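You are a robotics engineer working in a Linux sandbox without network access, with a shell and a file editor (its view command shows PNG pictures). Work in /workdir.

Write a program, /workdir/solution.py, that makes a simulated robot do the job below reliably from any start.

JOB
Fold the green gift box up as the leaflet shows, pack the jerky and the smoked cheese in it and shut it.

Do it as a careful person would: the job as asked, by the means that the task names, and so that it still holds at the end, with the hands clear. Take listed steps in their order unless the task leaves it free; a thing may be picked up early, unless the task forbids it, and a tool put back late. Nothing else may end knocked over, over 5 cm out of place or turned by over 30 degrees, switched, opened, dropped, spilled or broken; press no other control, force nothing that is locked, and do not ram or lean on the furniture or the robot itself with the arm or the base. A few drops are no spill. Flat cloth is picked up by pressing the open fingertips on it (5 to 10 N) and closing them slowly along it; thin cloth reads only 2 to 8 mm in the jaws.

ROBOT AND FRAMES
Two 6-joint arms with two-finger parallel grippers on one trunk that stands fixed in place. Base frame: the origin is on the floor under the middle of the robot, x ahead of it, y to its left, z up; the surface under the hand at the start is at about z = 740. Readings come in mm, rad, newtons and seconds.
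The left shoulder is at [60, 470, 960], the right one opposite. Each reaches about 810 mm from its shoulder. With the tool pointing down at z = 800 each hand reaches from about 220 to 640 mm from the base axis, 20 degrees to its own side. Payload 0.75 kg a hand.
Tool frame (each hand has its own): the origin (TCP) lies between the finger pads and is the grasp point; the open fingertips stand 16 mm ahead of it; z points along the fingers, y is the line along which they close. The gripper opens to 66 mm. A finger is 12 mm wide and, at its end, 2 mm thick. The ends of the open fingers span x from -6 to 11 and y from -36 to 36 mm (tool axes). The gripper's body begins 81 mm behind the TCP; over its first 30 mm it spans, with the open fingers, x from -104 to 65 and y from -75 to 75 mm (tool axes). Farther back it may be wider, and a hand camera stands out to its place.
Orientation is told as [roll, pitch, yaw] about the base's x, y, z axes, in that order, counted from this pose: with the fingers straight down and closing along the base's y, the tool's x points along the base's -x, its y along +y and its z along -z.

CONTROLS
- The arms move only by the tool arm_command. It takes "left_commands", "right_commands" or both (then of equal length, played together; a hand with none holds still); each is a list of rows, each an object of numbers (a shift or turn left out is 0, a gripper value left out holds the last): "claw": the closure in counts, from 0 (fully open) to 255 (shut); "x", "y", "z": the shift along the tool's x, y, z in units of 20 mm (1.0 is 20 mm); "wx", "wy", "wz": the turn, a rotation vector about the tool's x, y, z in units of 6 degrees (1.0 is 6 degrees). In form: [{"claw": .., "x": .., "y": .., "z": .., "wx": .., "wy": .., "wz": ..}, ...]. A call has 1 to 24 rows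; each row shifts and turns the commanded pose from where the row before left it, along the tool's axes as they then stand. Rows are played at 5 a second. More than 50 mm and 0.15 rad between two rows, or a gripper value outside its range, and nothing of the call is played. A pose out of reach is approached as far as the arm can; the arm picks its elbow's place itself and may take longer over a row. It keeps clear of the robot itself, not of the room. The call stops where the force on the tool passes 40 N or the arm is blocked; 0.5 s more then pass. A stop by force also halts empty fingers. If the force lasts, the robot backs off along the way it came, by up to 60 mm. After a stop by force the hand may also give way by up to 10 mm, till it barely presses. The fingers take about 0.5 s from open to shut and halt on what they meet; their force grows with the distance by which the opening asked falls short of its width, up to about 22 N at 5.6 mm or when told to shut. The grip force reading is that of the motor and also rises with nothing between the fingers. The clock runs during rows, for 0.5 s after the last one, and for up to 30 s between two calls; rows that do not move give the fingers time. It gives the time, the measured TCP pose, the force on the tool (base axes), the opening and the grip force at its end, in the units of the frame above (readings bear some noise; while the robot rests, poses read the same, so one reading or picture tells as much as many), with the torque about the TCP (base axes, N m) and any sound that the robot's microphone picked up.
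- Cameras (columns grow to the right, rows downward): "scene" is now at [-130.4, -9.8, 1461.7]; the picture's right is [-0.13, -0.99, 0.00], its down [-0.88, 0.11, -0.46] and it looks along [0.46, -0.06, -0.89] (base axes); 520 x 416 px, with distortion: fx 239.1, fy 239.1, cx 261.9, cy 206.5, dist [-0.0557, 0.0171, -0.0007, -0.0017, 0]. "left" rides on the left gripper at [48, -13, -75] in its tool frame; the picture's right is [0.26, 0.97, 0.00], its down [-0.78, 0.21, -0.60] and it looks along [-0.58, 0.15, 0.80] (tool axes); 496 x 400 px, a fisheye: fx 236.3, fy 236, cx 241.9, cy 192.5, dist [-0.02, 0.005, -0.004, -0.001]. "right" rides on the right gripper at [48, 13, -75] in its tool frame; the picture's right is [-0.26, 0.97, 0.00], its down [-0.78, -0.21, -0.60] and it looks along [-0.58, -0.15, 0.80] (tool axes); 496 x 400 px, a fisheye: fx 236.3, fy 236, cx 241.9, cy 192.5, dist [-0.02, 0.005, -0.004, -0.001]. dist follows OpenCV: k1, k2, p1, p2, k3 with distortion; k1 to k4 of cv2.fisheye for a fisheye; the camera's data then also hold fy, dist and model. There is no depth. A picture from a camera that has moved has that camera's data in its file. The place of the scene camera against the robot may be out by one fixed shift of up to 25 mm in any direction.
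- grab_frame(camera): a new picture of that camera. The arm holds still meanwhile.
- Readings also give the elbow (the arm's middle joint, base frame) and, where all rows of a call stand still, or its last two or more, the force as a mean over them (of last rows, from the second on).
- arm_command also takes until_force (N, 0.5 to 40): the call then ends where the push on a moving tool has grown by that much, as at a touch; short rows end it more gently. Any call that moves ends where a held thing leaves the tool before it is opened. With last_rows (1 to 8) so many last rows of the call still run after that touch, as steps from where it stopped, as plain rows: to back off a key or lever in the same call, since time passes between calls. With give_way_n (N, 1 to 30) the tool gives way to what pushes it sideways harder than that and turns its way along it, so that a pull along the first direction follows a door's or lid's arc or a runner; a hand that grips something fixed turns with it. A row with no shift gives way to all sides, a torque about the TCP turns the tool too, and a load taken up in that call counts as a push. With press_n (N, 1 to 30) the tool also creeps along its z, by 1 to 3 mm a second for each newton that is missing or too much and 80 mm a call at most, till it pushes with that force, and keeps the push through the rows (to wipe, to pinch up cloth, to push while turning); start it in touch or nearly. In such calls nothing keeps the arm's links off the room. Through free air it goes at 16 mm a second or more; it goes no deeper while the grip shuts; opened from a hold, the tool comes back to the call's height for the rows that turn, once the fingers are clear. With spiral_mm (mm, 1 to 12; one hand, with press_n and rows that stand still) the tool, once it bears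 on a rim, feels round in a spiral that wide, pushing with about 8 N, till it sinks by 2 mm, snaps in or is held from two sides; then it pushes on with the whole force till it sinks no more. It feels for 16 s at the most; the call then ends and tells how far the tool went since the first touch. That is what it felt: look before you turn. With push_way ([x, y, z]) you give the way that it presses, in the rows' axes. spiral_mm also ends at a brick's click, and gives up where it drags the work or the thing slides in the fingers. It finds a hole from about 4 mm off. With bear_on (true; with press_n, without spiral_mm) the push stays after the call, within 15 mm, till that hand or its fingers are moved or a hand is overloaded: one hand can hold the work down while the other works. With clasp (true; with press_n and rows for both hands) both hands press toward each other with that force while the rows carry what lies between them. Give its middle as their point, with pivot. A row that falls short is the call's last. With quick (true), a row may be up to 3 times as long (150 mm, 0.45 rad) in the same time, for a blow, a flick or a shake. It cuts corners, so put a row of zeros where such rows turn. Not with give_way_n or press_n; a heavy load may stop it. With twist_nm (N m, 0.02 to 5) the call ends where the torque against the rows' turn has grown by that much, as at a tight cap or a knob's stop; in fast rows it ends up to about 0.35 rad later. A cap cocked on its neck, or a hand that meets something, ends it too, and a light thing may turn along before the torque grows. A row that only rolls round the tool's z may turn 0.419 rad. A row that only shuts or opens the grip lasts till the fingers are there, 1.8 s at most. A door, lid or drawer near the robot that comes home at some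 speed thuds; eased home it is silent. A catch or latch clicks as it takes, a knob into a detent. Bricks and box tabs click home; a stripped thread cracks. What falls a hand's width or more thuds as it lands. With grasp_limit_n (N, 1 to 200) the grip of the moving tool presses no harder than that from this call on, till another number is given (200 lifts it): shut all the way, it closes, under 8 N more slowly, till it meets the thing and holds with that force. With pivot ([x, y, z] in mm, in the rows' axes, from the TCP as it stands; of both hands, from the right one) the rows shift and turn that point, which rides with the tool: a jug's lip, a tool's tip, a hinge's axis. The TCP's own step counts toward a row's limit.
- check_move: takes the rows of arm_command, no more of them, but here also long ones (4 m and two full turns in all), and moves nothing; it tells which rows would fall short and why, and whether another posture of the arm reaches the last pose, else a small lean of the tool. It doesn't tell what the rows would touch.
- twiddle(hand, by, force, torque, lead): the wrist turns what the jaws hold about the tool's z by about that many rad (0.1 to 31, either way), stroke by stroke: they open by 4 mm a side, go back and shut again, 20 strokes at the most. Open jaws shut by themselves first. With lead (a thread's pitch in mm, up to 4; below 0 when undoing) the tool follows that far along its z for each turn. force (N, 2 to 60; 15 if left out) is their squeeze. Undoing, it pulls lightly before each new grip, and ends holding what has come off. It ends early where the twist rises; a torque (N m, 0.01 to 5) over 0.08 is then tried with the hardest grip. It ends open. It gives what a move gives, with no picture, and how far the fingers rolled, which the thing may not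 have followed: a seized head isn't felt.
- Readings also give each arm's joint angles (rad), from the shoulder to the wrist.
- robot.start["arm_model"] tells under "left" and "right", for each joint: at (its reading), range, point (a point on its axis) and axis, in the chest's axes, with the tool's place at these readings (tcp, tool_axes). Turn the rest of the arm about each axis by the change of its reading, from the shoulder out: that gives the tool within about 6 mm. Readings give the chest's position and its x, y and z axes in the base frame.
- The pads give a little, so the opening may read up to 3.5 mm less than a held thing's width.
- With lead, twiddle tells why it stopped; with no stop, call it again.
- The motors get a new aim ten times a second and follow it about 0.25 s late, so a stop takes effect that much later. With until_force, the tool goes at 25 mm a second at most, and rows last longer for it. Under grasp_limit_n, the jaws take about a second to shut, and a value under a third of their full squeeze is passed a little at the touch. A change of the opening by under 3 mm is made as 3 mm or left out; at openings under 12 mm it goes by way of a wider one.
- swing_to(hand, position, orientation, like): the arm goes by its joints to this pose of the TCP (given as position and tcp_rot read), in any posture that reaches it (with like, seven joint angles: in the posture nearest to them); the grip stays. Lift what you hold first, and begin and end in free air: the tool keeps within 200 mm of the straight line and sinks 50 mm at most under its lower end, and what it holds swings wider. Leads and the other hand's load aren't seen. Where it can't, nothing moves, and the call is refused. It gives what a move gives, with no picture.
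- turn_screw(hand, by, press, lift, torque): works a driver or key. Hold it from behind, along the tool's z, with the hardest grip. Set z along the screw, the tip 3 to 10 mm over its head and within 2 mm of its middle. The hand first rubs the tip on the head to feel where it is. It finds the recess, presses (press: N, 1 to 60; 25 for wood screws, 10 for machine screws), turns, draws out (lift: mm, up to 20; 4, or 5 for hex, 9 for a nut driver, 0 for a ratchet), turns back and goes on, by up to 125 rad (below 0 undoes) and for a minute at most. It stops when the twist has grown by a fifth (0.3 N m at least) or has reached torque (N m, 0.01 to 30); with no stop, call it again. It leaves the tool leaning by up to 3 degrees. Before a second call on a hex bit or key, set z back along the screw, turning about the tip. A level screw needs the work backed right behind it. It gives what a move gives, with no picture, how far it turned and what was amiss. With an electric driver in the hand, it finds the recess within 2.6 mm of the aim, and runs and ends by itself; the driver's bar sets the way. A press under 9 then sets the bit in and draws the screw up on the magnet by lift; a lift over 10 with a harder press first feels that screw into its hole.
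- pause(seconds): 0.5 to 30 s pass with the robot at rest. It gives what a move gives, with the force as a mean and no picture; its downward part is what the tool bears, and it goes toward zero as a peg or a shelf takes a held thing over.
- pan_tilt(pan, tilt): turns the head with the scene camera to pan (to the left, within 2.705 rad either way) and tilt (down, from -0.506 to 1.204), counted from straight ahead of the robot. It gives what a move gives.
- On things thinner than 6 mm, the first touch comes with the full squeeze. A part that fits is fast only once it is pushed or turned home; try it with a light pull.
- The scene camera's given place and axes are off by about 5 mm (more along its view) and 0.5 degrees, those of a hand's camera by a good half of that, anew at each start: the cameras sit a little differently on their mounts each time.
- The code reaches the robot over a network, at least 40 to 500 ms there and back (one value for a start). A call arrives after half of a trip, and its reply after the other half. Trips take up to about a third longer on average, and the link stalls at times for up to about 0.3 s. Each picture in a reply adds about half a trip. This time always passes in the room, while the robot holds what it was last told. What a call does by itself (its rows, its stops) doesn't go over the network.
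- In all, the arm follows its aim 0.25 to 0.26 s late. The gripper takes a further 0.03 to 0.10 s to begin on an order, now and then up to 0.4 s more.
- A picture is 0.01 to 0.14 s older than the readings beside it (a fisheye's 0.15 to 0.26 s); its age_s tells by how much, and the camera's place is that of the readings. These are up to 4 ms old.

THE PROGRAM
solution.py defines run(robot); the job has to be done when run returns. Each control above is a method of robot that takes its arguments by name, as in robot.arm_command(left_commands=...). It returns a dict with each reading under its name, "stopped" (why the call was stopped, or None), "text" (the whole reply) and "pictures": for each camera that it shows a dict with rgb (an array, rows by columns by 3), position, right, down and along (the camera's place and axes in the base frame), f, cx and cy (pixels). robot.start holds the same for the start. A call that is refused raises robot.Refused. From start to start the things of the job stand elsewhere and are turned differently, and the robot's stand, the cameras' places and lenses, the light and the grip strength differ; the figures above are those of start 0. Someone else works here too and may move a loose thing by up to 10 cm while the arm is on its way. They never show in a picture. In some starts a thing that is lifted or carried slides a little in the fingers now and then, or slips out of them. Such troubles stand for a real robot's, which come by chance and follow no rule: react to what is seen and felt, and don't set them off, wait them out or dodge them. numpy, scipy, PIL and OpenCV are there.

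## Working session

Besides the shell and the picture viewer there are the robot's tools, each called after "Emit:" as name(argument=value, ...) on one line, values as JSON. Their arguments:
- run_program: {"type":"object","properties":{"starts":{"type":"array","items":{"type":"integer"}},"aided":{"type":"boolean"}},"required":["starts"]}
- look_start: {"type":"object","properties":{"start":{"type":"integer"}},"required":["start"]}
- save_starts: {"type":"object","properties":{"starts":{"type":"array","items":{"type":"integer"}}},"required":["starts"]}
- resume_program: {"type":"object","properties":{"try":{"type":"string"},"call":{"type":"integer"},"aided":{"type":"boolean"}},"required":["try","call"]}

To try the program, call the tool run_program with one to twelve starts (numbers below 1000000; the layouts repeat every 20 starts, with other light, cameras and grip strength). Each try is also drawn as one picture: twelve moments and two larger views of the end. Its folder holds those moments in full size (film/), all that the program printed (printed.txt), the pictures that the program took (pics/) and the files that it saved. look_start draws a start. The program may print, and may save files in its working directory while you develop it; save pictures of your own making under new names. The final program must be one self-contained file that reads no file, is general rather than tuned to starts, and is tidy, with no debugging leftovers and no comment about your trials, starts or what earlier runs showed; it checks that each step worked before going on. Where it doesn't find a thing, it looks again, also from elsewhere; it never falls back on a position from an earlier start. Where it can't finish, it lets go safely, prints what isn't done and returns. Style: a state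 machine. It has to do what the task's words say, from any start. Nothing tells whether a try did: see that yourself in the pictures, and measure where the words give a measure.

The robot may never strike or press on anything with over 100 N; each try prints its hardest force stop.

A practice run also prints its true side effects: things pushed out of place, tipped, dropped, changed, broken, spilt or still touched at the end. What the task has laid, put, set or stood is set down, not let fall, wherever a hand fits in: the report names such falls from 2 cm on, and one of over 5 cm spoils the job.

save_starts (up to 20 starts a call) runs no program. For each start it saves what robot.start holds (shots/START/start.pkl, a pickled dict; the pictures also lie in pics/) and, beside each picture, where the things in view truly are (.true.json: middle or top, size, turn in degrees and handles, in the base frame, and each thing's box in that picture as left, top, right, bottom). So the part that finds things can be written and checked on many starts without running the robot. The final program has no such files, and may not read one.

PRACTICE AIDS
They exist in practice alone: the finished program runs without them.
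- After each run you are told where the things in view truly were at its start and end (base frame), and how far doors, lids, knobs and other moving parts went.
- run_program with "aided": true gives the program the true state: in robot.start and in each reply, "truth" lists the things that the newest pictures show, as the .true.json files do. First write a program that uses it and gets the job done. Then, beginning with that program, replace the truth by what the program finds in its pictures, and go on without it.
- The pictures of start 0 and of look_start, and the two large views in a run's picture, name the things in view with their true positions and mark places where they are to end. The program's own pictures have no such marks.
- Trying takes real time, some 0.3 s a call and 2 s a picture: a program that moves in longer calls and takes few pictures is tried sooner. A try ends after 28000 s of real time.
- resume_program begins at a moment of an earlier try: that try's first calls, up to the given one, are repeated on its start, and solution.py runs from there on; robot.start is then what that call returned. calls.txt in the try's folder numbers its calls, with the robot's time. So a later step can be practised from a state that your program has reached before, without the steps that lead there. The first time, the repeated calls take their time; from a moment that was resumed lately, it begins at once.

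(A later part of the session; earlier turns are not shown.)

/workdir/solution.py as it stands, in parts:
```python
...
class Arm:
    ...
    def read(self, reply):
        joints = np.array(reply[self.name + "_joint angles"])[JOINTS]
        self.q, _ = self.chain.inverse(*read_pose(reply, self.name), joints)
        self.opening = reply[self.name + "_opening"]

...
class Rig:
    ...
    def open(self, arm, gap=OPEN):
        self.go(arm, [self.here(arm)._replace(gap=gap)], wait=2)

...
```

```bash
cd /workdir && cat dev/wrap.py dev/build.py dev/dry2.py dev/ed.py dev/mont.py
```

```text
# ======================= development wrapper (not part of the final program)
import pickle, inspect, time, os, traceback
np.set_printoptions(precision=1, suppress=True, linewidth=250)
RESUME, UNTIL = None, None
TN = {'front': 'front wall', 'top': 'wall top', 'inner': 'inner wall', 'back': 'back wall', 'lid': 'lid', 'flap': 'lid flap'}
SN = {'front': 'F', 'top': 'T', 'inner': 'I', 'back': 'B', 'lid': 'Lid', 'flap': 'Fl'}
for _su, _n in ((FAR, 'right'), (NEAR, 'left')):
    TN['side', _su] = _n + ' side'; TN['wing', _su] = _n + ' lid wing'; SN['side', _su] = _n[0].upper() + 's'; SN['wing', _su] = _n[0].upper() + 'w'
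    for _sv, _m in ((FRONT, 'front'), (BACK, 'back')):
        TN['ear', _su, _sv] = f'{_n} {_m} ear'; SN['ear', _su, _sv] = _n[0].upper() + _m[0].upper() + 'e'
D = dict(n=0, T={}, seen=[], clock=0, last={}, rig=None)
def LOG(*a):
    with open('log.txt', 'a') as f: print(*a, file=f)
def where():
    fr = inspect.currentframe(); out = []
    while fr:
        if type(fr.f_locals.get('self')).__name__ == 'Job' and fr.f_code.co_name != 'run': out.append(f'{fr.f_code.co_name}:{fr.f_lineno}')
        fr = fr.f_back
    return out[0] if out else '-'
def tang(h):
    t = D['T'].get('green gift box ' + TN[h]); return t['now'] if t else None
def tbox():
    b = D['T'].get('green gift box'); return vec(*b['centre'][:2], b['yaw']) if b else None
def I(v): return '[' + ' '.join(f'{x:.0f}' for x in v).replace('-0 ', '0 ') + ']'
_call = Rig.call
def call(self, control, **kw):
    r = _call(self, control, **kw); D['n'] += 1; D['clock'] = r.get('clock', D['clock']); D['rig'] = self
    for t in r.get('truth', []): D['T'][t['name']] = t
    if 'truth' in r: D['seen'] = [t['name'] for t in r['truth']]
    if control in ('arm_command', 'swing_to'):
        t = f"{D['n']:3d} {where()}"
        for a in self.arms:
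            if a.name + '_commands' in kw:
                p = self.felt(a); t += f" {a.name[0]}{I(p)} e{I(p - self.here(a).point)} F{I(self.rotation.T @ vec(*r[a.name + '_ft_force']))} o{a.opening:.0f}"
                if not a.push.any() and p[2] > 70 and a.opening > 20:
                    with open('flog.txt', 'a') as f: print(a.name, *a.sliding.round(2), *((a.chain.inverse(*a.commanded, a.q)[0] - a.q) * 1000).round(1), *(a.lag() * 1000).round(1), *a.q.round(3), file=f)
        b = tbox()
        if b is not None:
            tb = D['T']['green gift box']
            t += f" box{I(np.r_[(self.rotation.T @ (vec(*tb['centre']) - self.origin)), b[2] - np.degrees(np.arctan2(self.rotation[1, 0], self.rotation[0, 0])), tb['tilt']])}"
            for h in HINGES:
                v = tang(h)
                if v is not None and abs(v - D['last'].get(h, 0)) > 2.5: t += f' {SN[h]}={v:.0f}'; D['last'][h] = v
        extra = [l for l in r['text'].splitlines() if not re.match(r'(clock|left_|right_|chest|head|left joints|right joints|truth)', l)]
        LOG(t, *[e[:200] for e in extra])
    return r
Rig.call = call
_picture = Rig.picture
def picture(self, camera):
    got = {}
    v0 = Estimate.view
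    def view(s, cam, pic, q=None): got.update(cam=cam, pic=pic, q=q); return v0(s, cam, pic, q)
    Estimate.view = view
    try: v = _picture(self, camera)
    finally: Estimate.view = v0
    v.got = got; dump(v, ()); return v
def dump(v, unsure, x=None, P=None):
    e = D['rig'].estimate
    pickle.dump(dict(v.got, x=e.x.copy(), P=e.spread.copy(), unsure=unsure, T=dict(D['T']), seen=D['seen'], where=where(), chains={h: c.__dict__ for h, c in e.chains.items()}, mounts=e.mounts), open(f"look_{D['n']:03d}.pkl", 'wb'))
Rig.picture = picture
_observe = Estimate.observe
def observe(self, view, unsure=(), anywhere=False):
    dump(view, unsure); t0 = time.process_time(); ok = _observe(self, view, unsure, anywhere); dt = time.process_time() - t0
    f = self.fit(view, self.x, self.spread, self.x, 0.05); b = tbox()
    t = f"{D['n']:3d} LOOK {view.camera} {ok} n{f.matched} s{f.share:.2f} {dt:.1f}s pose{self.pose}" + (f' err{self.pose - b}' if b is not None else '')
    for h in HINGES:
        v = tang(h)
        if h in unsure or (v is not None and abs(v - self.angle(h)) > 3): t += f' {SN[h]}={self.angle(h):.0f}~{self.doubt(h):.0f}' + (f'/{v:.0f}' + ('' if 'green gift box ' + TN[h] in D['seen'] else '?') if v is not None else '')
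    LOG(t); return ok
Estimate.observe = observe
_find = Estimate.find_pack
def find_pack(self, view, name, low, high):
    s, p = _find(self, view, name, low, high); t = D['T'].get(name)
    LOG(f"{D['n']:3d} PACK {view.camera} {name} {s:.2f} {p}", (f"err{p[:2] - t['centre'][:2]} {(p[2] - t['yaw'] + 90) % 180 - 90:.0f}" if t and p is not None else '')); return s, p
Estimate.find_pack = find_pack
def save(job, state):
    e = job.box
    d = dict(state=state, D={k: v for k, v in D.items() if k != 'rig'}, job={k: v for k, v in job.__dict__.items() if k not in ('rig', 'box', 'left', 'right')},
             est={k: v for k, v in e.__dict__.items() if k != 'chains'}, chains={h: c.__dict__ for h, c in e.chains.items()},
             rig={k: v for k, v in job.rig.__dict__.items() if k not in ('robot', 'estimate', 'arms', 'last_view')},
             arms=[{k: v for k, v in a.__dict__.items() if k not in ('estimate', 'chain')} for a in job.rig.arms])
    pickle.dump(d, open(f"state_{D['n']}.pkl", 'wb'))
def load(robot, path):
    d = pickle.load(open(path, 'rb'))
    def make(c, dd, **kw): o = c.__new__(c); o.__dict__.update(dd, **kw); return o
    e = make(Estimate, d['est'], chains={h: make(Chain, c) for h, c in d['chains'].items()})
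    arms = [make(Arm, a, estimate=e, chain=e.chains[a['name']]) for a in d['arms']]
    rig = make(Rig, d['rig'], robot=robot, estimate=e, arms=arms, last_view=None); D.update(d['D'], rig=rig)
    return make(Job, d['job'], rig=rig, box=e, left=arms[0], right=arms[1]), d['state']
class Enough(BaseException): pass
def wrap(name):
    f = getattr(Job, name)
    def g(self, *a):
        if UNTIL == name: raise Enough
        save(self, (name, *a)); LOG(f"=== {name} {a} call {D['n']} t={D['clock']:.0f}")
        try: return f(self, *a)
        except Trouble as t: LOG('!!! TROUBLE', t); print('@', D['n'], end=' '); raise
    setattr(Job, name, g)
for _n in {s[0] for s in Job.STATES}: wrap(_n)
def run(robot):
    try:
        if RESUME: job, state = load(robot, RESUME); job.run(state)
        else: Job(robot).run()
    except Enough: print('enough')
    except Exception: print(traceback.format_exc()[-700:]); LOG(traceback.format_exc())
    LOG('=== END', D['n'], D['clock'], ' '.join(f'{SN[h]}={tang(h):.0f}' for h in HINGES if tang(h) is not None))
import sys,glob
src=''.join(open(f).read() for f in sorted(glob.glob('/workdir/dev/parts/*.py')))
open('/workdir/dev/prog.py','w').write(src)
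a=dict(x.split('=') for x in sys.argv[1:] if '=' in x)
if 'final' not in sys.argv:
    r=None
    if 'resume' in a: d,c=a['resume'].split('@'); r=glob.glob(f'/workdir/runs/{d}*')[0]+f'/state_{c}.pkl'; open(r).close(); print(r)
    src+=open('/workdir/dev/wrap.py').read().replace('RESUME, UNTIL = None, None',f"RESUME, UNTIL = {r!r}, {a.get('until')!r}")
open('/workdir/solution.py','w').write(src)
"""kinematic dry run of dev/prog.py: python3 dev/dry2.py <layout> [leaflet x] ; reports reach and clearances"""
import sys,pickle,json,glob,inspect; sys.path.insert(0,'/workdir/dev')
import prog; from prog import *; from clear import clear
np.set_printoptions(precision=0,suppress=True,linewidth=200)
s=int(sys.argv[1]); st=pickle.load(open(f'/workdir/shots/{s}/start.pkl','rb')); T={}
for f in glob.glob(f'/workdir/shots/{s}/pics/*.true.json'):
    for t in json.load(open(f))['things']: T[t['name']]=vec(*t.get('centre',[0,0])[:2],t.get('yaw',0))
def where():
    fr=inspect.currentframe(); out=[]
    while fr:
        if type(fr.f_locals.get('self')).__name__=='Job' and fr.f_code.co_name!='run': out.append(f'{fr.f_code.co_name}:{fr.f_lineno}')
        fr=fr.f_back
    return out
class R: start=st; Refused=KeyError
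job=Job(R); rig=job.rig; S=dict(rows=0,n=0,pics=0,W={},held=None)
_row=Arm.row
def row(a,step=None):
    c=a.commanded[0]; r=_row(a,step); W=S['W']
    def low(k,v): W[k]=min(W.get(k,999),v)
    c,PA,PB=clear(*[(*x.tip(x.aim),x.gap) for x in rig.arms]); P=PA if a is job.left else PB
    low('hands',c); low('table',P[:144,2].min()-740); low('plate',np.hypot(np.maximum(P[:,0]-165,0),np.maximum(P[:,2]-820,0)).min())
    L=job.leaflet or 480; m=(P[:,1]>-100)&(P[:,2]<1010)
    if m.any(): low('leaflet',(L+(P[m,2]-740)*0.3-P[m,0]).min())
    low('limit',np.degrees(np.minimum(a.aim-a.chain.limits[:,0],a.chain.limits[:,1]-a.aim).min()))
    low('lagging',8-np.linalg.norm(a.commanded[0]-a.chain.forward(a.aim+a.lag()+a.yielding(a.push))[0]))
    fr=inspect.currentframe(); names=[]
    while fr: names.append(fr.f_code.co_name); fr=fr.f_back
    if 'travel' in names:
        e=job.box; pts=np.vstack([RIMS[n][0]@r_.T+t for n,(r_,t) in e.placed(e.x).items()])
        from clear import dist; low('box',dist(pts,*a.tip(a.aim),a.gap))
    return r
Arm.row=row
LIM=dict(hands=12,table=10,plate=30,leaflet=5,limit=2,lagging=0,box=8)
def call(self,control,**kw):
    S['n']+=1; w=where(); fn=' '.join(w)
    if control=='arm_command': S['rows']+=max(len(v) for k,v in kw.items() if k.endswith('commands'))+2.5
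    if control=='pause': S['rows']+=5*kw['seconds']
    for a in self.arms:
        a.q=a.aim.copy(); a.opening=a.gap
        if a.gap<1: a.opening=2 if a is job.left or 'crease_front' in fn else PACKS[S['held']].width if ('pack' in fn or 'set_aside' in fn) and S['held'] else 8 if job.box.angle('front')>20 else 0
    if 'latch_front' in fn and job.left.push[2]<-25: self.clicks+=2
    bad={k:round(v) for k,v in S['W'].items() if v<LIM[k]}; S['W']={}
    if bad: print(S['n'],' '.join(w[:3]),bad)
    return dict(stopped=None)
Rig.call=call
class FV: woody=light=yellow=1; light=0; yellow=0; sample=staticmethod(lambda im,p:np.all([np.linalg.norm(p[:,None,:2]-footprint(PACKS[n],T[n])[None,:,:2],axis=2).min(1)>6 for n in PACKS],0)*1.0); project=staticmethod(lambda p,*a:p)
def pic(self,c): S['pics']+=1; self.last_view=FV; return FV
Rig.picture=pic; Estimate.camera=lambda *a:(0,0,0)
def obs(self,v,unsure=(),anywhere=False):
    if anywhere: self.x[self.POSE]=T['green gift box']
    return True
Estimate.observe=obs; Estimate.touched=lambda *a:None
Estimate.find_pack=lambda s_,v,n,lo,hi:(0.8,T[n]) if np.all(T[n][:2]>lo) and np.all(T[n][:2]<hi) else (0,None)
Job.find_leaflet=lambda s_:float(sys.argv[2]) if len(sys.argv)>2 else 600
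_pick,_put=Job.pick,Job.put
def pick(s_,n,*a): S['held']=n; return _pick(s_,n,*a)
def put(s_,n,way):
    _put(s_,n,way); p,ax=rig.to_base(way); old=T[n]; T[n]=vec(*p[:2],np.degrees(np.arctan2(ax[1,1],ax[0,1]))+90); S['held']=None; print('   put',n,old,'->',T[n])
Job.pick,Job.put=pick,put
job.run(); print('calls',S['n'],'seconds',S['rows']/5,'pictures',S['pics'])
import glob
def rep(old,new,n=1):
    hits=[f for f in glob.glob('/workdir/dev/parts/*.py')+['/workdir/dev/wrap.py'] if old in open(f).read()]
    assert len(hits)==1,(hits,old[:70]); s=open(hits[0]).read(); assert n==0 or s.count(old)==n,(s.count(old),old[:70])
    open(hits[0],'w').write(s.replace(old,new))
def method(name,new,file='4_job'):
    """replace a whole def (by name) with new text"""
    import re
    p=f'/workdir/dev/parts/{file}.py'; s=open(p).read(); m=re.search(rf'^( {{0,4}})def {name}\(',s,re.M); ind=len(m.group(1))
    e=re.compile(rf'\n\n+(?= {{0,{ind}}}\S)').search(s,m.end()); end=e.start() if e else len(s.rstrip())
    open(p,'w').write(s[:m.start()]+new.strip('\n')+s[end:])
import sys,glob,cv2,numpy as np,os
run=sys.argv[1] if len(sys.argv)>1 and sys.argv[1]!='-' else sorted(glob.glob('runs/*'))[-1]
if not os.path.isdir(run): run=glob.glob(f'runs/{run}_*')[0]
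sel=sys.argv[2] if len(sys.argv)>2 else ':'
cols=int(sys.argv[3]) if len(sys.argv)>3 else 3
sc=float(sys.argv[4]) if len(sys.argv)>4 else 1
F=[f for f in sorted(glob.glob(run+'/pics/*.png')) if not os.path.basename(f).startswith('000')]
F=eval('F['+sel+']') if ':' in sel else [F[int(i)] for i in sel.split(',')]
ims=[]
for f in F:
    im=cv2.imread(f)
    if 'scene' in f:
        import json; sys.path.insert(0,'/workdir/dev'); from cam import project
        j=json.load(open(f[:-3]+'json')); u,v=project(j,[350,50,790.]); u=int(np.clip(u-124,0,520-248)); v=int(np.clip(v-110,0,216))
        im=cv2.resize(im[v:v+200,u:u+248],(496,400),interpolation=cv2.INTER_CUBIC)
    else: im=im[::-1,::-1]
    im=(255*(im/255.)**0.75).astype(np.uint8)
    im=cv2.resize(im,None,fx=sc,fy=sc,interpolation=cv2.INTER_CUBIC if sc>=1 else cv2.INTER_AREA)
    cv2.putText(im,os.path.basename(f)[:-4],(5,20),0,.6,(0,0,255),2); ims.append(im)
while len(ims)%cols: ims.append(ims[0]*0)
cv2.imwrite('v.png',np.vstack([np.hstack(ims[i:i+cols]) for i in range(0,len(ims),cols)]))
```

```bash
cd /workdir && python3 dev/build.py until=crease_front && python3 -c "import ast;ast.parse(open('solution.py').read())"
```

```text
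(no output)
```

Emit:
run_program(starts=[0,9,10], aided=true)

```text
start 0: the program ran to its end; ended at 386 s after 245 calls; force stops 0; side effects: none; picture: runs/049_start0/film.png
truly, at the start (base frame, mm): green gift box middle [338.0, 16.0, 741.0], turned 1.0 degrees; jerky middle [381.0, -315.0, 750.0], turned 174.0 degrees; green gift box inside top [338.0, 17.0, 743.0], turned 1.0 degrees; smoked cheese middle [466.0, -228.0, 751.0], turned 161.0 degrees; green gift box left side middle [224.0, 14.0, 741.0], turned to -0.0 degrees (shut 90.0, open 0.0); green gift box back wall middle [336.0, 124.0, 741.0], turned to -0.0 degrees (shut 90.0, open 0.0); green gift box left back ear middle [223.0, 122.0, 741.0], turned to 0.0 degrees (shut 90.0, open 0.0); green gift box front wall middle [339.0, -93.0, 741.0], turned to -0.0 degrees (shut 90.0, open 0.0); green gift box left front ear middle [226.0, -93.0, 741.0], turned to -0.0 degrees (shut 90.0, open 0.0); condenser middle [408.0, -513.0, 748.0], turned -90.0 degrees; green gift box wall top middle [340.0, -122.0, 741.0], turned to -0.0 degrees (shut 90.0, open 0.0); breaker points middle [333.0, -513.0, 748.0], turned -90.0 degrees; green gift box right side middle [451.0, 17.0, 741.0], turned to -0.0 degrees (shut 90.0, open 0.0); green gift box inner wall middle [340.0, -152.0, 741.0], turned to -0.0 degrees (shut 90.0, open 0.0); green gift box right back ear middle [449.0, 125.0, 741.0], turned to 0.0 degrees (shut 90.0, open 0.0); green gift box right front ear middle [452.0, -90.0, 741.0], turned to -0.0 degrees (shut 90.0, open 0.0)
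truly, at the end (base frame, mm): green gift box middle [324.0, 173.0, 742.0], turned 0.0 degrees; jerky middle [381.0, -315.0, 750.0], turned 174.0 degrees; green gift box inside top [324.0, 174.0, 743.0], turned 0.0 degrees; smoked cheese middle [466.0, -228.0, 751.0], turned 161.0 degrees; green gift box lid middle [326.0, 384.0, 741.0], turned to 0.0 degrees (shut 90.0, open 0.0); green gift box lid flap middle [326.0, 482.0, 742.0], turned to 0.0 degrees (shut 90.0, open 0.0); green gift box left lid wing middle [223.0, 388.0, 742.0], turned to 0.0 degrees (shut 90.0, open 0.0); green gift box right lid wing middle [428.0, 387.0, 742.0], turned to 0.0 degrees (shut 90.0, open 0.0); green gift box back wall middle [325.0, 281.0, 742.0], turned to -0.0 degrees (shut 90.0, open 0.0); green gift box left back ear middle [212.0, 281.0, 742.0], turned to 0.0 degrees (shut 90.0, open 0.0); breaker points middle [333.0, -513.0, 748.0], turned -90.0 degrees; condenser middle [408.0, -513.0, 748.0], turned -90.0 degrees; green gift box right back ear middle [438.0, 280.0, 742.0], turned to 0.0 degrees (shut 90.0, open 0.0); green gift box left side middle [211.0, 173.0, 742.0], turned to 0.0 degrees (shut 90.0, open 0.0); breaker plate middle [359.0, -610.0, 749.0], turned -90.0 degrees; green gift box right side middle [438.0, 172.0, 742.0], turned to 0.0 degrees (shut 90.0, open 0.0)
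truly, parts that move: green gift box left side turns from 90 (shut) to 0 (open) degrees: -0 at the start, -0 to -0 on the way, 0 at the end; green gift box back wall turns from 90 (shut) to 0 (open) degrees: -0 at the start, -0 to -0 on the way, -0 at the end; green gift box left back ear turns from 90 (shut) to 0 (open) degrees: 0 at the start, 0 to 0 on the way, 0 at the end; green gift box front wall turns from 90 (shut) to 0 (open) degrees: -0 at the start, -0.1 to -0 on the way, 0 at the end; green gift box left front ear turns from 90 (shut) to 0 (open) degrees: -0 at the start, -0 to -0 on the way, 0 at the end; green gift box wall top turns from 90 (shut) to 0 (open) degrees: -0 at the start, -0 to 0.4 on the way, 0.4 at the end; green gift box right side turns from 90 (shut) to 0 (open) degrees: -0 at the start, -0 to -0 on the way, 0 at the end; green gift box inner wall turns from 90 (shut) to 0 (open) degrees: -0 at the start, -0 to -0 on the way, -0 at the end
@ 194 raise_side: the side is not between the fingers
@ 209 raise_side: the side is not between the fingers
@ 223 raise_side: the side is not between the fingers
@ 237 raise_side: the side is not between the fingers
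Not done: raise_side -1, fold_ears 1, fold_ears -1, crease_front, roll_front, latch_front, raise_back, fold_wing -1, fold_wing 1, fold_flap, pack smoked cheese, pack jerky, shut_lid, press_lid

start 9: the program ran to its end; ended at 584 s after 339 calls; force stops 0; side effects: none; picture: runs/049_start9/film.png
truly, at the start (base frame, mm): green gift box middle [357.0, 15.0, 741.0], turned -20.0 degrees; jerky middle [308.0, -310.0, 750.0], turned -88.0 degrees; green gift box inside top [358.0, 17.0, 743.0], turned -20.0 degrees; smoked cheese middle [414.0, -237.0, 751.0], turned -37.0 degrees; green gift box back wall middle [394.0, 117.0, 741.0], turned to -0.0 degrees (shut 90.0, open 0.0); green gift box left side middle [251.0, 53.0, 741.0], turned to -0.0 degrees (shut 90.0, open 0.0); green gift box front wall middle [321.0, -87.0, 741.0], turned to -0.0 degrees (shut 90.0, open 0.0); green gift box right side middle [464.0, -23.0, 741.0], turned to -0.0 degrees (shut 90.0, open 0.0); green gift box left back ear middle [288.0, 155.0, 741.0], turned to 0.0 degrees (shut 90.0, open 0.0); green gift box wall top middle [311.0, -115.0, 741.0], turned to -0.0 degrees (shut 90.0, open 0.0); green gift box left front ear middle [215.0, -48.0, 741.0], turned to -0.0 degrees (shut 90.0, open 0.0); green gift box right back ear middle [500.0, 78.0, 741.0], turned to 0.0 degrees (shut 90.0, open 0.0); green gift box right front ear middle [427.0, -124.0, 741.0], turned to -0.0 degrees (shut 90.0, open 0.0); green gift box inner wall middle [301.0, -143.0, 741.0], turned to -0.0 degrees (shut 90.0, open 0.0); green gift box lid middle [429.0, 214.0, 741.0], turned to 0.0 degrees (shut 90.0, open 0.0); gift box leaflet middle [654.0, 34.0, 873.0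], turned -93.0 degrees
truly, at the end (base frame, mm): green gift box middle [386.0, 174.0, 742.0], turned 1.0 degrees; jerky middle [308.0, -310.0, 750.0], turned -88.0 degrees; green gift box inside top [386.0, 176.0, 743.0], turned 1.0 degrees; smoked cheese middle [428.0, -304.0, 751.0], turned -43.0 degrees; green gift box left lid wing middle [281.0, 387.0, 742.0], turned to 0.1 degrees (shut 90.0, open 0.0); green gift box lid middle [383.0, 385.0, 741.0], turned to 0.0 degrees (shut 90.0, open 0.0); green gift box lid flap middle [382.0, 483.0, 742.0], turned to 0.0 degrees (shut 90.0, open 0.0); green gift box left back ear middle [272.0, 280.0, 742.0], turned to 0.0 degrees (shut 90.0, open 0.0); green gift box back wall middle [385.0, 282.0, 741.0], turned to -0.0 degrees (shut 90.0, open 0.0); breaker points middle [383.0, -513.0, 748.0], turned -90.0 degrees; green gift box right lid wing middle [486.0, 390.0, 742.0], turned to 0.0 degrees (shut 90.0, open 0.0); condenser middle [458.0, -513.0, 748.0], turned -90.0 degrees; green gift box right back ear middle [490.0, 277.0, 768.0], turned to -36.9 degrees (shut 90.0, open 0.0); green gift box left side middle [273.0, 172.0, 742.0], turned to 1.2 degrees (shut 90.0, open 0.0); green gift box right side middle [473.0, 175.0, 768.0], turned to 88.8 degrees (shut 90.0, open 0.0); breaker plate middle [409.0, -610.0, 749.0], turned -90.0 degrees
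truly, parts that move: green gift box back wall turns from 90 (shut) to 0 (open) degrees: -0 at the start, -0.7 to -0 on the way, -0 at the end; green gift box left side turns from 90 (shut) to 0 (open) degrees: -0 at the start, -0 to 1.3 on the way, 1.2 at the end; green gift box front wall turns from 90 (shut) to 0 (open) degrees: -0 at the start, -0.1 to 0.1 on the way, 0 at the end; green gift box right side turns from 90 (shut) to 0 (open) degrees: -0 at the start, -0 to 159.1 on the way, 88.8 at the end; green gift box left back ear turns from 90 (shut) to 0 (open) degrees: 0 at the start, 0 to 0 on the way, 0 at the end; green gift box wall top turns from 90 (shut) to 0 (open) degrees: -0 at the start, -0 to 0.5 on the way, 0.5 at the end; green gift box left front ear turns from 90 (shut) to 0 (open) degrees: -0 at the start, -0 to 0.4 on the way, 0.3 at the end; green gift box right back ear turns from 90 (shut) to 0 (open) degrees: 0 at the start, -71.9 to 0 on the way, -36.9 at the end
@ 120 make_room: the move was stopped: stopped in row 2 (right hand): the held thing left the tool; the commanded pose is now the measured one
@ 235 raise_side: a side stands at only 23 degrees
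@ 267 raise_side: a side stands at only 24 degrees
@ 299 raise_side: a side stands at only 25 degrees
@ 331 raise_side: a side stands at only 24 degrees
Not done: raise_side -1, fold_ears 1, fold_ears -1, crease_front, roll_front, latch_front, raise_back, fold_wing -1, fold_wing 1, fold_flap, pack smoked cheese, pack jerky, shut_lid, press_lid

start 10: the program ran to its end; ended at 380 s after 238 calls; force stops 0; side effects: none; picture: runs/049_start10/film.png
truly, at the start (base frame, mm): green gift box middle [362.0, 168.0, 741.0], turned -1.0 degrees; jerky middle [419.0, -137.0, 750.0], turned 114.0 degrees; green gift box inside top [362.0, 170.0, 743.0], turned -1.0 degrees; smoked cheese middle [544.0, -160.0, 751.0], turned -41.0 degrees; green gift box back wall middle [363.0, 276.0, 741.0], turned to -0.0 degrees (shut 90.0, open 0.0); green gift box left back ear middle [250.0, 277.0, 741.0], turned to 0.0 degrees (shut 90.0, open 0.0); green gift box left side middle [249.0, 169.0, 741.0], turned to -0.0 degrees (shut 90.0, open 0.0); green gift box right back ear middle [476.0, 274.0, 741.0], turned to 0.0 degrees (shut 90.0, open 0.0); distributor shaft middle [552.0, -825.0, 793.0], turned -90.0 degrees; green gift box right side middle [475.0, 167.0, 741.0], turned to -0.0 degrees (shut 90.0, open 0.0); green gift box lid middle [364.0, 379.0, 741.0], turned to 0.0 degrees (shut 90.0, open 0.0); green gift box front wall middle [361.0, 60.0, 741.0], turned to -0.0 degrees (shut 90.0, open 0.0); green gift box left lid wing middle [262.0, 384.0, 741.0], turned to 0.0 degrees (shut 90.0, open 0.0); breaker plate middle [459.0, -510.0, 749.0], turned -90.0 degrees; green gift box right lid wing middle [467.0, 381.0, 741.0], turned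 to 0.0 degrees (shut 90.0, open 0.0); green gift box left front ear middle [248.0, 62.0, 741.0], turned to -0.0 degrees (shut 90.0, open 0.0)
truly, at the end (base frame, mm): green gift box middle [311.0, 176.0, 742.0], turned -1.0 degrees; jerky middle [460.0, -209.0, 750.0], turned 113.0 degrees; green gift box inside top [311.0, 178.0, 743.0], turned -1.0 degrees; smoked cheese middle [544.0, -160.0, 751.0], turned -41.0 degrees; green gift box lid middle [317.0, 388.0, 741.0], turned to 0.0 degrees (shut 90.0, open 0.0); green gift box lid flap middle [319.0, 486.0, 742.0], turned to 0.0 degrees (shut 90.0, open 0.0); green gift box left lid wing middle [214.0, 393.0, 742.0], turned to 0.0 degrees (shut 90.0, open 0.0); breaker points middle [433.0, -413.0, 748.0], turned -90.0 degrees; green gift box right lid wing middle [419.0, 388.0, 742.0], turned to 0.0 degrees (shut 90.0, open 0.0); green gift box back wall middle [314.0, 285.0, 742.0], turned to -0.0 degrees (shut 90.0, open 0.0); green gift box left back ear middle [201.0, 287.0, 742.0], turned to 0.0 degrees (shut 90.0, open 0.0); condenser middle [508.0, -413.0, 748.0], turned -90.0 degrees; green gift box right back ear middle [427.0, 281.0, 742.0], turned to 0.0 degrees (shut 90.0, open 0.0); breaker plate middle [459.0, -510.0, 749.0], turned -90.0 degrees; green gift box left side middle [198.0, 179.0, 742.0], turned to 0.0 degrees (shut 90.0, open 0.0); green gift box right side middle [424.0, 174.0, 742.0], turned to 0.2 degrees (shut 90.0, open 0.0)
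truly, parts that move: green gift box back wall turns from 90 (shut) to 0 (open) degrees: -0 at the start, -0 to -0 on the way, -0 at the end; green gift box left back ear turns from 90 (shut) to 0 (open) degrees: 0 at the start, 0 to 0 on the way, 0 at the end; green gift box left side turns from 90 (shut) to 0 (open) degrees: -0 at the start, -0 to -0 on the way, 0 at the end; green gift box right back ear turns from 90 (shut) to 0 (open) degrees: 0 at the start, 0 to 0 on the way, 0 at the end; green gift box right side turns from 90 (shut) to 0 (open) degrees: -0 at the start, -0 to 0.3 on the way, 0.2 at the end; green gift box lid turns from 90 (shut) to 0 (open) degrees: 0 at the start, 0 to 0 on the way, 0 at the end; green gift box front wall turns from 90 (shut) to 0 (open) degrees: -0 at the start, -0.1 to -0 on the way, 0 at the end; green gift box left lid wing turns from 90 (shut) to 0 (open) degrees: 0 at the start, 0 to 0 on the way, 0 at the end
@ 187 raise_side: the side is not between the fingers
@ 202 raise_side: the side is not between the fingers
@ 216 raise_side: the side is not between the fingers
@ 230 raise_side: the side is not between the fingers
Not done: raise_side -1, fold_ears 1, fold_ears -1, crease_front, roll_front, latch_front, raise_back, fold_wing -1, fold_wing 1, fold_flap, pack smoked cheese, pack jerky, shut_lid, press_lid
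```

```bash
cd /workdir && head -135 runs/049_start0/log.txt | cut -c1-190
```

```text
=== find_blank () call 0 t=0
  1 find_blank:941 box[338 16 1 1 0]
  2 rest:899 l[291 419 220] e[1 -1 -0] F[6 -2 2] o66 box[338 16 1 1 0]
  3 find_blank:941 box[338 16 1 1 0]
  4 rest:899 r[310 -321 198] e[0 -1 -2] F[6 4 0] o66 box[338 16 1 1 0]
  5 LOOK scene True n231 s0.95 0.3s pose[365.9  38.2   1.3] err[27.9 22.2  0.3]
=== calibrate ('right',) call 5 t=7
  6 look:906 r[298 -80 218] e[-2 0 -2] F[-3 -6 -1] o66 box[338 108 1 1 0]
  8 LOOK right True n226 s0.97 0.4s pose[351.8  20.1   1.2] err[13.8  4.1  0.2]
  9 look:906 r[289 38 128] e[-1 -2 -2] F[-4 -10 1] o66 box[338 108 1 1 0]
 11 LOOK right True n192 s0.99 0.4s pose[354.4  20.    1.2] err[16.4  4.   0.2]
 12 look:906 r[330 129 127] e[0 -1 -3] F[-8 -11 0] o66 box[338 108 1 1 0]
 14 LOOK right True n194 s0.99 0.3s pose[351.   20.3   1.1] err[13.   4.3  0.1]
 15 look:906 r[289 0 99] e[-1 0 -1] F[6 6 -5] o66 box[338 108 1 1 0]
 17 LOOK right True n284 s0.99 0.4s pose[345.7  19.3   1. ] err[7.7 3.3 0. ]
 18 look:906 r[330 -21 109] e[0 -1 -1] F[-5 -7 -1] o66 box[338 108 1 1 0]
 20 LOOK right True n259 s0.95 0.3s pose[344.8  18.1   1. ] err[ 6.8  2.1 -0. ]
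 21 look:906 r[369 20 109] e[-1 0 -1] F[0 2 3] o66 box[338 108 1 1 0]
 23 LOOK right True n221 s0.97 0.4s pose[342.8  17.5   0.9] err[ 4.8  1.5 -0.1]
 24 look:906 r[369 20 129] e[-1 0 -1] F[-8 -11 -1] o66 box[338 108 1 1 0]
 26 LOOK right True n235 s0.96 0.4s pose[342.4  16.    0.9] err[ 4.4 -0.  -0.1]
 27 look:906 r[7 -110 89] e[1 0 -1] F[7 7 -4] o66 box[-4 0 1 0 0]
 29 LOOK right True n229 s0.99 0.3s pose[341.8  16.1   0.9] err[ 3.8  0.1 -0.1]
 30 set_finger_on_blank:982 r[5 -110 53] e[-1 0 -0] F[2 1 4] o0 box[-4 0 1 0 0]
 31 set_finger_on_blank:983 r[4 -112 16] e[-2 -2 -1] F[-2 -2 4] o0 box[-4 0 1 0 0]
 32 set_finger_on_blank:983 r[7 -108 8] e[1 2 5] F[-6 -8 13] o0 box[-3 3 2 0 0]
 33 set_finger_on_blank:983 r[8 -107 8] e[2 3 5] F[0 -2 14] o0 box[-3 4 2 0 0]
 34 calibrate:971 r[9 -107 6] e[2 3 5] F[-1 -3 5] o0 box[-3 4 2 0 0]
 35 calibrate:971 r[7 -109 60] e[0 1 -1] F[0 -2 -5] o0 box[-3 3 2 0 0]
 36 rest:898 r[349 -95 108] e[-2 -2 -2] F[0 -2 -6] o0 box[339 19 2 1 0]
 37 rest:899 r[309 -321 199] e[-1 -1 -1] F[6 4 1] o66 box[339 19 2 1 0]
=== calibrate ('left',) call 37 t=56
 38 look:906 l[290 150 219] e[0 0 -1] F[-5 5 -3] o66 box[339 -101 2 1 0]
 40 LOOK left True n248 s0.96 0.4s pose[343.1  15.3   0.8] err[ 4.1 -3.7 -0.2]
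 41 look:906 l[279 0 139] e[-1 0 -1] F[-5 8 0] o66 box[339 -101 2 1 0]
 43 LOOK left True n210 s0.98 0.4s pose[343.1  15.1   0.8] err[ 4.1 -3.9 -0.2]
 44 look:906 l[331 -69 128] e[1 1 -2] F[-6 10 -1] o66 box[339 -101 2 1 0]
 46 LOOK left True n181 s0.97 0.3s pose[342.4  16.7   0.9] err[ 3.4 -2.3 -0.1]
 47 look:906 l[302 126 119] e[-2 0 -2] F[6 -2 -4] o66 box[339 -101 2 1 0]
 48 look:906 l[299 150 119] e[-1 0 -1] F[6 -2 -4] o66 box[339 -101 2 1 0]
 50 LOOK left True n304 s0.99 0.4s pose[339.9  16.1   1.1] err[ 0.9 -2.9  0.1]
 51 look:906 l[330 130 118] e[0 0 -2] F[7 -6 -1] o66 box[339 -101 2 1 0]
 53 LOOK left True n269 s0.98 0.4s pose[340.6  16.2   1.1] err[ 1.6 -2.8  0.1]
 54 look:906 l[342 134 117] e[-1 0 -3] F[7 -5 -3] o66 box[339 -101 2 1 0]
 55 look:906 l[354 138 117] e[0 0 -3] F[7 -3 -4] o66 box[339 -101 2 1 0]
 56 look:906 l[359 140 117] e[-1 0 -3] F[6 -2 -4] o66 box[339 -101 2 1 0]
 58 LOOK left True n265 s0.98 0.4s pose[340.2  16.7   1.1] err[ 1.2 -2.3  0.1]
 59 look:906 l[363 95 122] e[0 -1 -2] F[-6 3 1] o66 box[339 -101 2 1 0]
 60 look:906 l[366 50 124] e[-1 0 -2] F[-8 6 1] o66 box[339 -101 2 1 0]
 61 look:906 l[369 6 128] e[-1 0 -2] F[-7 8 -0] o66 box[339 -101 2 1 0]
 62 look:906 l[369 0 127] e[-1 0 -3] F[-7 9 1] o66 box[339 -101 2 1 0]
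 64 LOOK left True n226 s0.93 0.3s pose[340.3  16.8   1.1] err[ 1.3 -2.2  0.1]
 65 look:906 l[13 201 88] e[-1 1 -2] F[7 -7 -3] o66 box[-1 2 2 0 0]
 67 LOOK left True n214 s0.99 0.3s pose[340.3  16.8   1.1] err[ 1.3 -2.2  0.1]
 68 set_finger_on_blank:982 l[13 201 52] e[-1 1 -1] F[1 0 3] o0 box[-1 2 2 0 0]
 69 set_finger_on_blank:983 l[13 201 16] e[0 1 -1] F[1 -1 3] o0 box[-1 2 2 0 0]
 70 set_finger_on_blank:983 l[13 201 3] e[0 1 -0] F[-1 -1 7] o0 box[-1 2 2 0 0]
 71 set_finger_on_blank:983 l[13 201 3] e[0 1 -0] F[2 -2 14] o0 box[-1 2 2 0 0]
 72 calibrate:971 l[13 201 3] e[0 1 -0] F[-2 3 1] o0 box[-1 2 2 0 0]
 73 calibrate:971 l[14 201 60] e[0 1 -3] F[0 0 -4] o0 box[-1 2 2 0 0]
 74 rest:898 l[349 218 107] e[-1 1 -3] F[1 -1 -5] o0 box[339 19 2 1 0]
 75 rest:899 l[288 419 218] e[-2 -1 -2] F[7 -1 1] o66 box[339 19 2 1 0]
=== lay_out () call 75 t=125
 77 look:906 l[-53 91 146] e[-3 1 -4] F[-4 8 -0] o66 box[-1 2 2 0 0]
 79 LOOK left True n230 s0.99 0.4s pose[340.4  17.4   1.1] err[ 1.4 -1.6  0.1]
 80 look:906 l[12 200 88] e[-1 0 -2] F[2 -1 4] o66 box[-1 2 2 0 0]
 82 LOOK left True n212 s0.98 0.4s pose[340.5  16.9   1.1] err[ 1.5 -2.1  0.1]
 83 set_finger_on_blank:982 l[12 202 52] e[-1 2 -1] F[0 0 3] o0 box[-1 2 2 0 0]
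 84 set_finger_on_blank:983 l[13 200 16] e[0 0 -1] F[1 -2 4] o0 box[-1 2 2 0 0]
 85 set_finger_on_blank:983 l[13 200 3] e[0 0 0] F[1 0 6] o0 box[-1 2 2 0 0]
 86 set_finger_on_blank:983 l[13 200 3] e[0 0 -0] F[3 -2 14] o0 box[-1 2 2 0 0]
 87 look:906 r[6 -110 88] e[-1 0 -2] F[-6 -5 2] o66 box[-1 2 2 0 0]
 89 LOOK right True n217 s0.97 0.3s pose[340.8  18.    1.2] err[ 1.8 -1.   0.2]
 90 set_finger_on_blank:982 r[8 -110 52] e[0 0 -1] F[2 2 3] o0 box[-2 1 2 0 0]
 91 set_finger_on_blank:983 r[7 -109 17] e[0 1 0] F[1 1 4] o0 box[-2 1 2 0 0]
 92 set_finger_on_blank:983 r[7 -108 6] e[0 2 3] F[-4 -6 8] o0 box[-2 1 2 0 0]
 93 set_finger_on_blank:983 r[8 -108 6] e[0 2 3] F[-1 -1 9] o0 box[-2 1 2 0 0]
 94 drag_blank:1015 l[340 370 3] e[-1 1 -0] F[3 -1 10] o0 r[336 59 5] e[1 -3 -1] F[-4 -8 16] o0 box[330 157 2 0 0]
 95 drag_blank:1015 l[340 370 3] e[-1 1 -0] F[2 -1 2] o0 r[337 61 6] e[1 -1 0] F[-3 -7 5] o0 box[330 157 2 0 0]
 96 drag_blank:1016 l[341 370 80] e[0 1 -3] F[0 1 -5] o0 r[335 61 83] e[-1 -1 -2] F[0 -2 -6] o0 box[330 157 2 0 0]
 97 rest:898 r[335 61 108] e[-1 -1 -2] F[1 -1 -4] o0 box[330 157 2 0 0]
 98 rest:899 r[312 -319 199] e[2 1 -1] F[6 4 0] o66 box[330 157 2 0 0]
 99 look:906 l[-51 89 148] e[-1 -1 -2] F[0 0 -5] o66 box[2 -13 2 0 0]
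101 LOOK left True n230 s0.99 0.4s pose[331.6 156.3   0.3] err[ 1.6 -0.7  0.3]
102 look:906 l[19 201 89] e[-1 1 -1] F[-6 2 2] o66 box[-2 1 2 0 0]
104 LOOK left True n216 s0.98 0.4s pose[331.8 156.1   0.3] err[ 1.8 -0.9  0.3]
105 set_finger_on_blank:982 l[19 201 52] e[-1 1 -1] F[2 1 4] o0 box[-2 1 2 0 0]
106 set_finger_on_blank:983 l[19 200 16] e[0 0 -1] F[1 -1 3] o0 box[-2 1 2 0 0]
107 set_finger_on_blank:983 l[19 200 3] e[-1 0 -0] F[1 -1 6] o0 box[-2 1 2 0 0]
108 set_finger_on_blank:983 l[19 200 3] e[-1 0 -0] F[3 0 11] o0 box[-2 1 2 0 0]
109 look:906 r[15 -113 87] e[-2 -3 -3] F[-6 -10 2] o66 box[-2 1 2 0 0]
111 LOOK right True n214 s0.96 0.4s pose[332.1 156.4   0.4] err[ 2.1 -0.6  0.4]
112 set_finger_on_blank:982 r[15 -111 51] e[-3 -1 -2] F[1 2 3] o0 box[-2 1 2 0 0]
113 set_finger_on_blank:983 r[14 -111 12] e[-4 -1 -5] F[-3 -5 3] o0 box[-2 1 2 0 0]
114 set_finger_on_blank:983 r[16 -108 6] e[-2 2 3] F[-7 -10 7] o0 box[-2 1 2 0 0]
115 set_finger_on_blank:983 r[15 -109 5] e[-2 1 2] F[-1 0 10] o0 box[-2 1 2 0 0]
116 drag_blank:1015 l[346 372 3] e[-1 2 0] F[0 1 -0] o0 r[341 61 6] e[-2 0 0] F[-6 -11 8] o0 box[325 170 2 0 0]
117 drag_blank:1016 l[347 371 81] e[0 1 -1] F[-1 1 -5] o0 r[340 62 83] e[-3 0 -2] F[0 0 -5] o0 box[324 169 2 0 0]
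118 rest:898 r[342 61 107] e[-2 -1 -3] F[0 -2 -5] o0 box[324 169 2 0 0]
119 rest:899 r[309 -320 200] e[-1 0 -0] F[6 5 0] o66 box[324 169 2 0 0]
120 look:906 l[-51 89 149] e[-1 -1 -1] F[1 0 -5] o66 box[-4 -1 2 0 0]
122 LOOK left True n228 s0.99 0.4s pose[326.2 168.   -0.4] err[ 2.2 -1.  -0.4]
123 rest:899 l[288 418 215] e[-2 -2 -5] F[1 -2 -4] o66 box[324 169 2 0 0]
124 look:906 r[-41 -250 99] e[-1 0 -1] F[-5 -6 1] o66 box[-2 1 2 0 0]
126 LOOK right True n233 s0.93 0.3s pose[326.5 169.2  -0.3] err[ 2.5  0.2 -0.3]
127 rest:898 r[283 -81 109] e[-1 1 -1] F[-1 -1 -5] o66 box[324 169 2 0 0]
128 rest:899 r[309 -320 199] e[-1 0 -1] F[0 -1 -5] o66 box[324 169 2 0 0]
129 LOOK scene True n212 s0.93 0.4s pose[326.5 169.5  -0.3] err[ 2.5  0.5 -0.3]
=== make_room () call 129 t=201
130 rest:899 r[310 -321 201] e[0 -1 1] F[4 2 -2] o66 box[324 169 2 0 0]
131 PACK scene smoked cheese 0.61 [ 478. -230.  162.] err[12. -2.] 1
132 rest:899 r[310 -321 201] e[0 -1 1] F[4 3 -1] o66 box[324 169 2 0 0]
133 PACK scene jerky 0.76 [ 388. -318.  174.] err[ 7. -3.] 0
134 rest:899 r[310 -321 201] e[0 -1 1] F[4 2 -1] o66 box[324 169 2 0 0]
=== loosen_inner_wall () call 134 t=208
135 look:906 l[-50 87 150] e[0 -3 -0] F[-5 5 -0] o66 box[-3 0 2 0 0]
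137 LOOK left True n227 s0.99 0.4s pose[326.3 168.6  -0.4] err[ 2.3 -0.4 -0.4]
138 look:906 l[-2 -167 88] e[-2 0 -2] F[-8 13 1] o66 box[-2 0 2 0 0]
140 LOOK left True n125 s0.95 0.3s pose[324.1 166.   -0.3] err[ 0.1 -3.  -0.3]
141 lever_up:1086 l[-2 -166 15] e[-2 0 -1] F[-6 12 3] o66 box[0 3 2 0 0]
142 lever_up:1086 l[-1 -168 3] e[-1 -2 1] F[-3 8 6] o66 box[0 3 2 0 0]
143 lever_up:1086 l[-1 -168 3] e[-1 -2 1] F[-2 2 18] o66 box[0 3 2 0 0]
144 lever_up:1087 l[-2 -165 2] e[-2 -2 0] F[4 -7 19] o58 box[0 3 2 0 0]
145 lever_up:1089 l[-2 -160 18] e[-2 -3 1] F[5 -6 17] o56 box[0 3 2 0 0]
146 lever_up:1090 l[-2 -163 21] e[-2 -5 4] F[2 -3 8] o65 box[0 5 2 0 0]
147 lever_up:1092 l[-2 -167 10] e[-2 0 -0] F[-6 12 2] o66 box[0 5 2 0 0]
148 lever_up:1086 l[-1 -167 3] e[-1 -1 1] F[-6 13 5] o66 box[0 5 2 0 0]
149 lever_up:1086 l[-1 -168 3] e[-1 -1 1] F[4 -6 19] o66 box[1 4 2 0 0]
150 lever_up:1087 l[-1 -164 3] e[-1 -2 1] F[1 -2 19] o58 box[1 4 2 0 0]
151 lever_up:1089 l[-1 -155 22] e[-1 -2 1] F[-3 4 22] o51 box[1 4 2 0 0]
152 lever_up:1090 l[-1 -160 27] e[-1 -7 6] F[0 -2 8] o65 box[1 4 2 0 0]
153 lever_up:1092 l[-2 -166 8] e[-2 0 -1] F[-5 12 3] o66 box[0 6 2 0 0]
154 loosen_inner_wall:1102 l[-3 -166 88] e[-3 0 -2] F[0 -1 -5] o66 box[0 6 2 0 0]
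=== raise_side (1,) call 154 t=242
155 look:906 l[-52 89 149] e[-2 -1 -1] F[5 -7 -2] o66 box[0 6 2 0 0]
```

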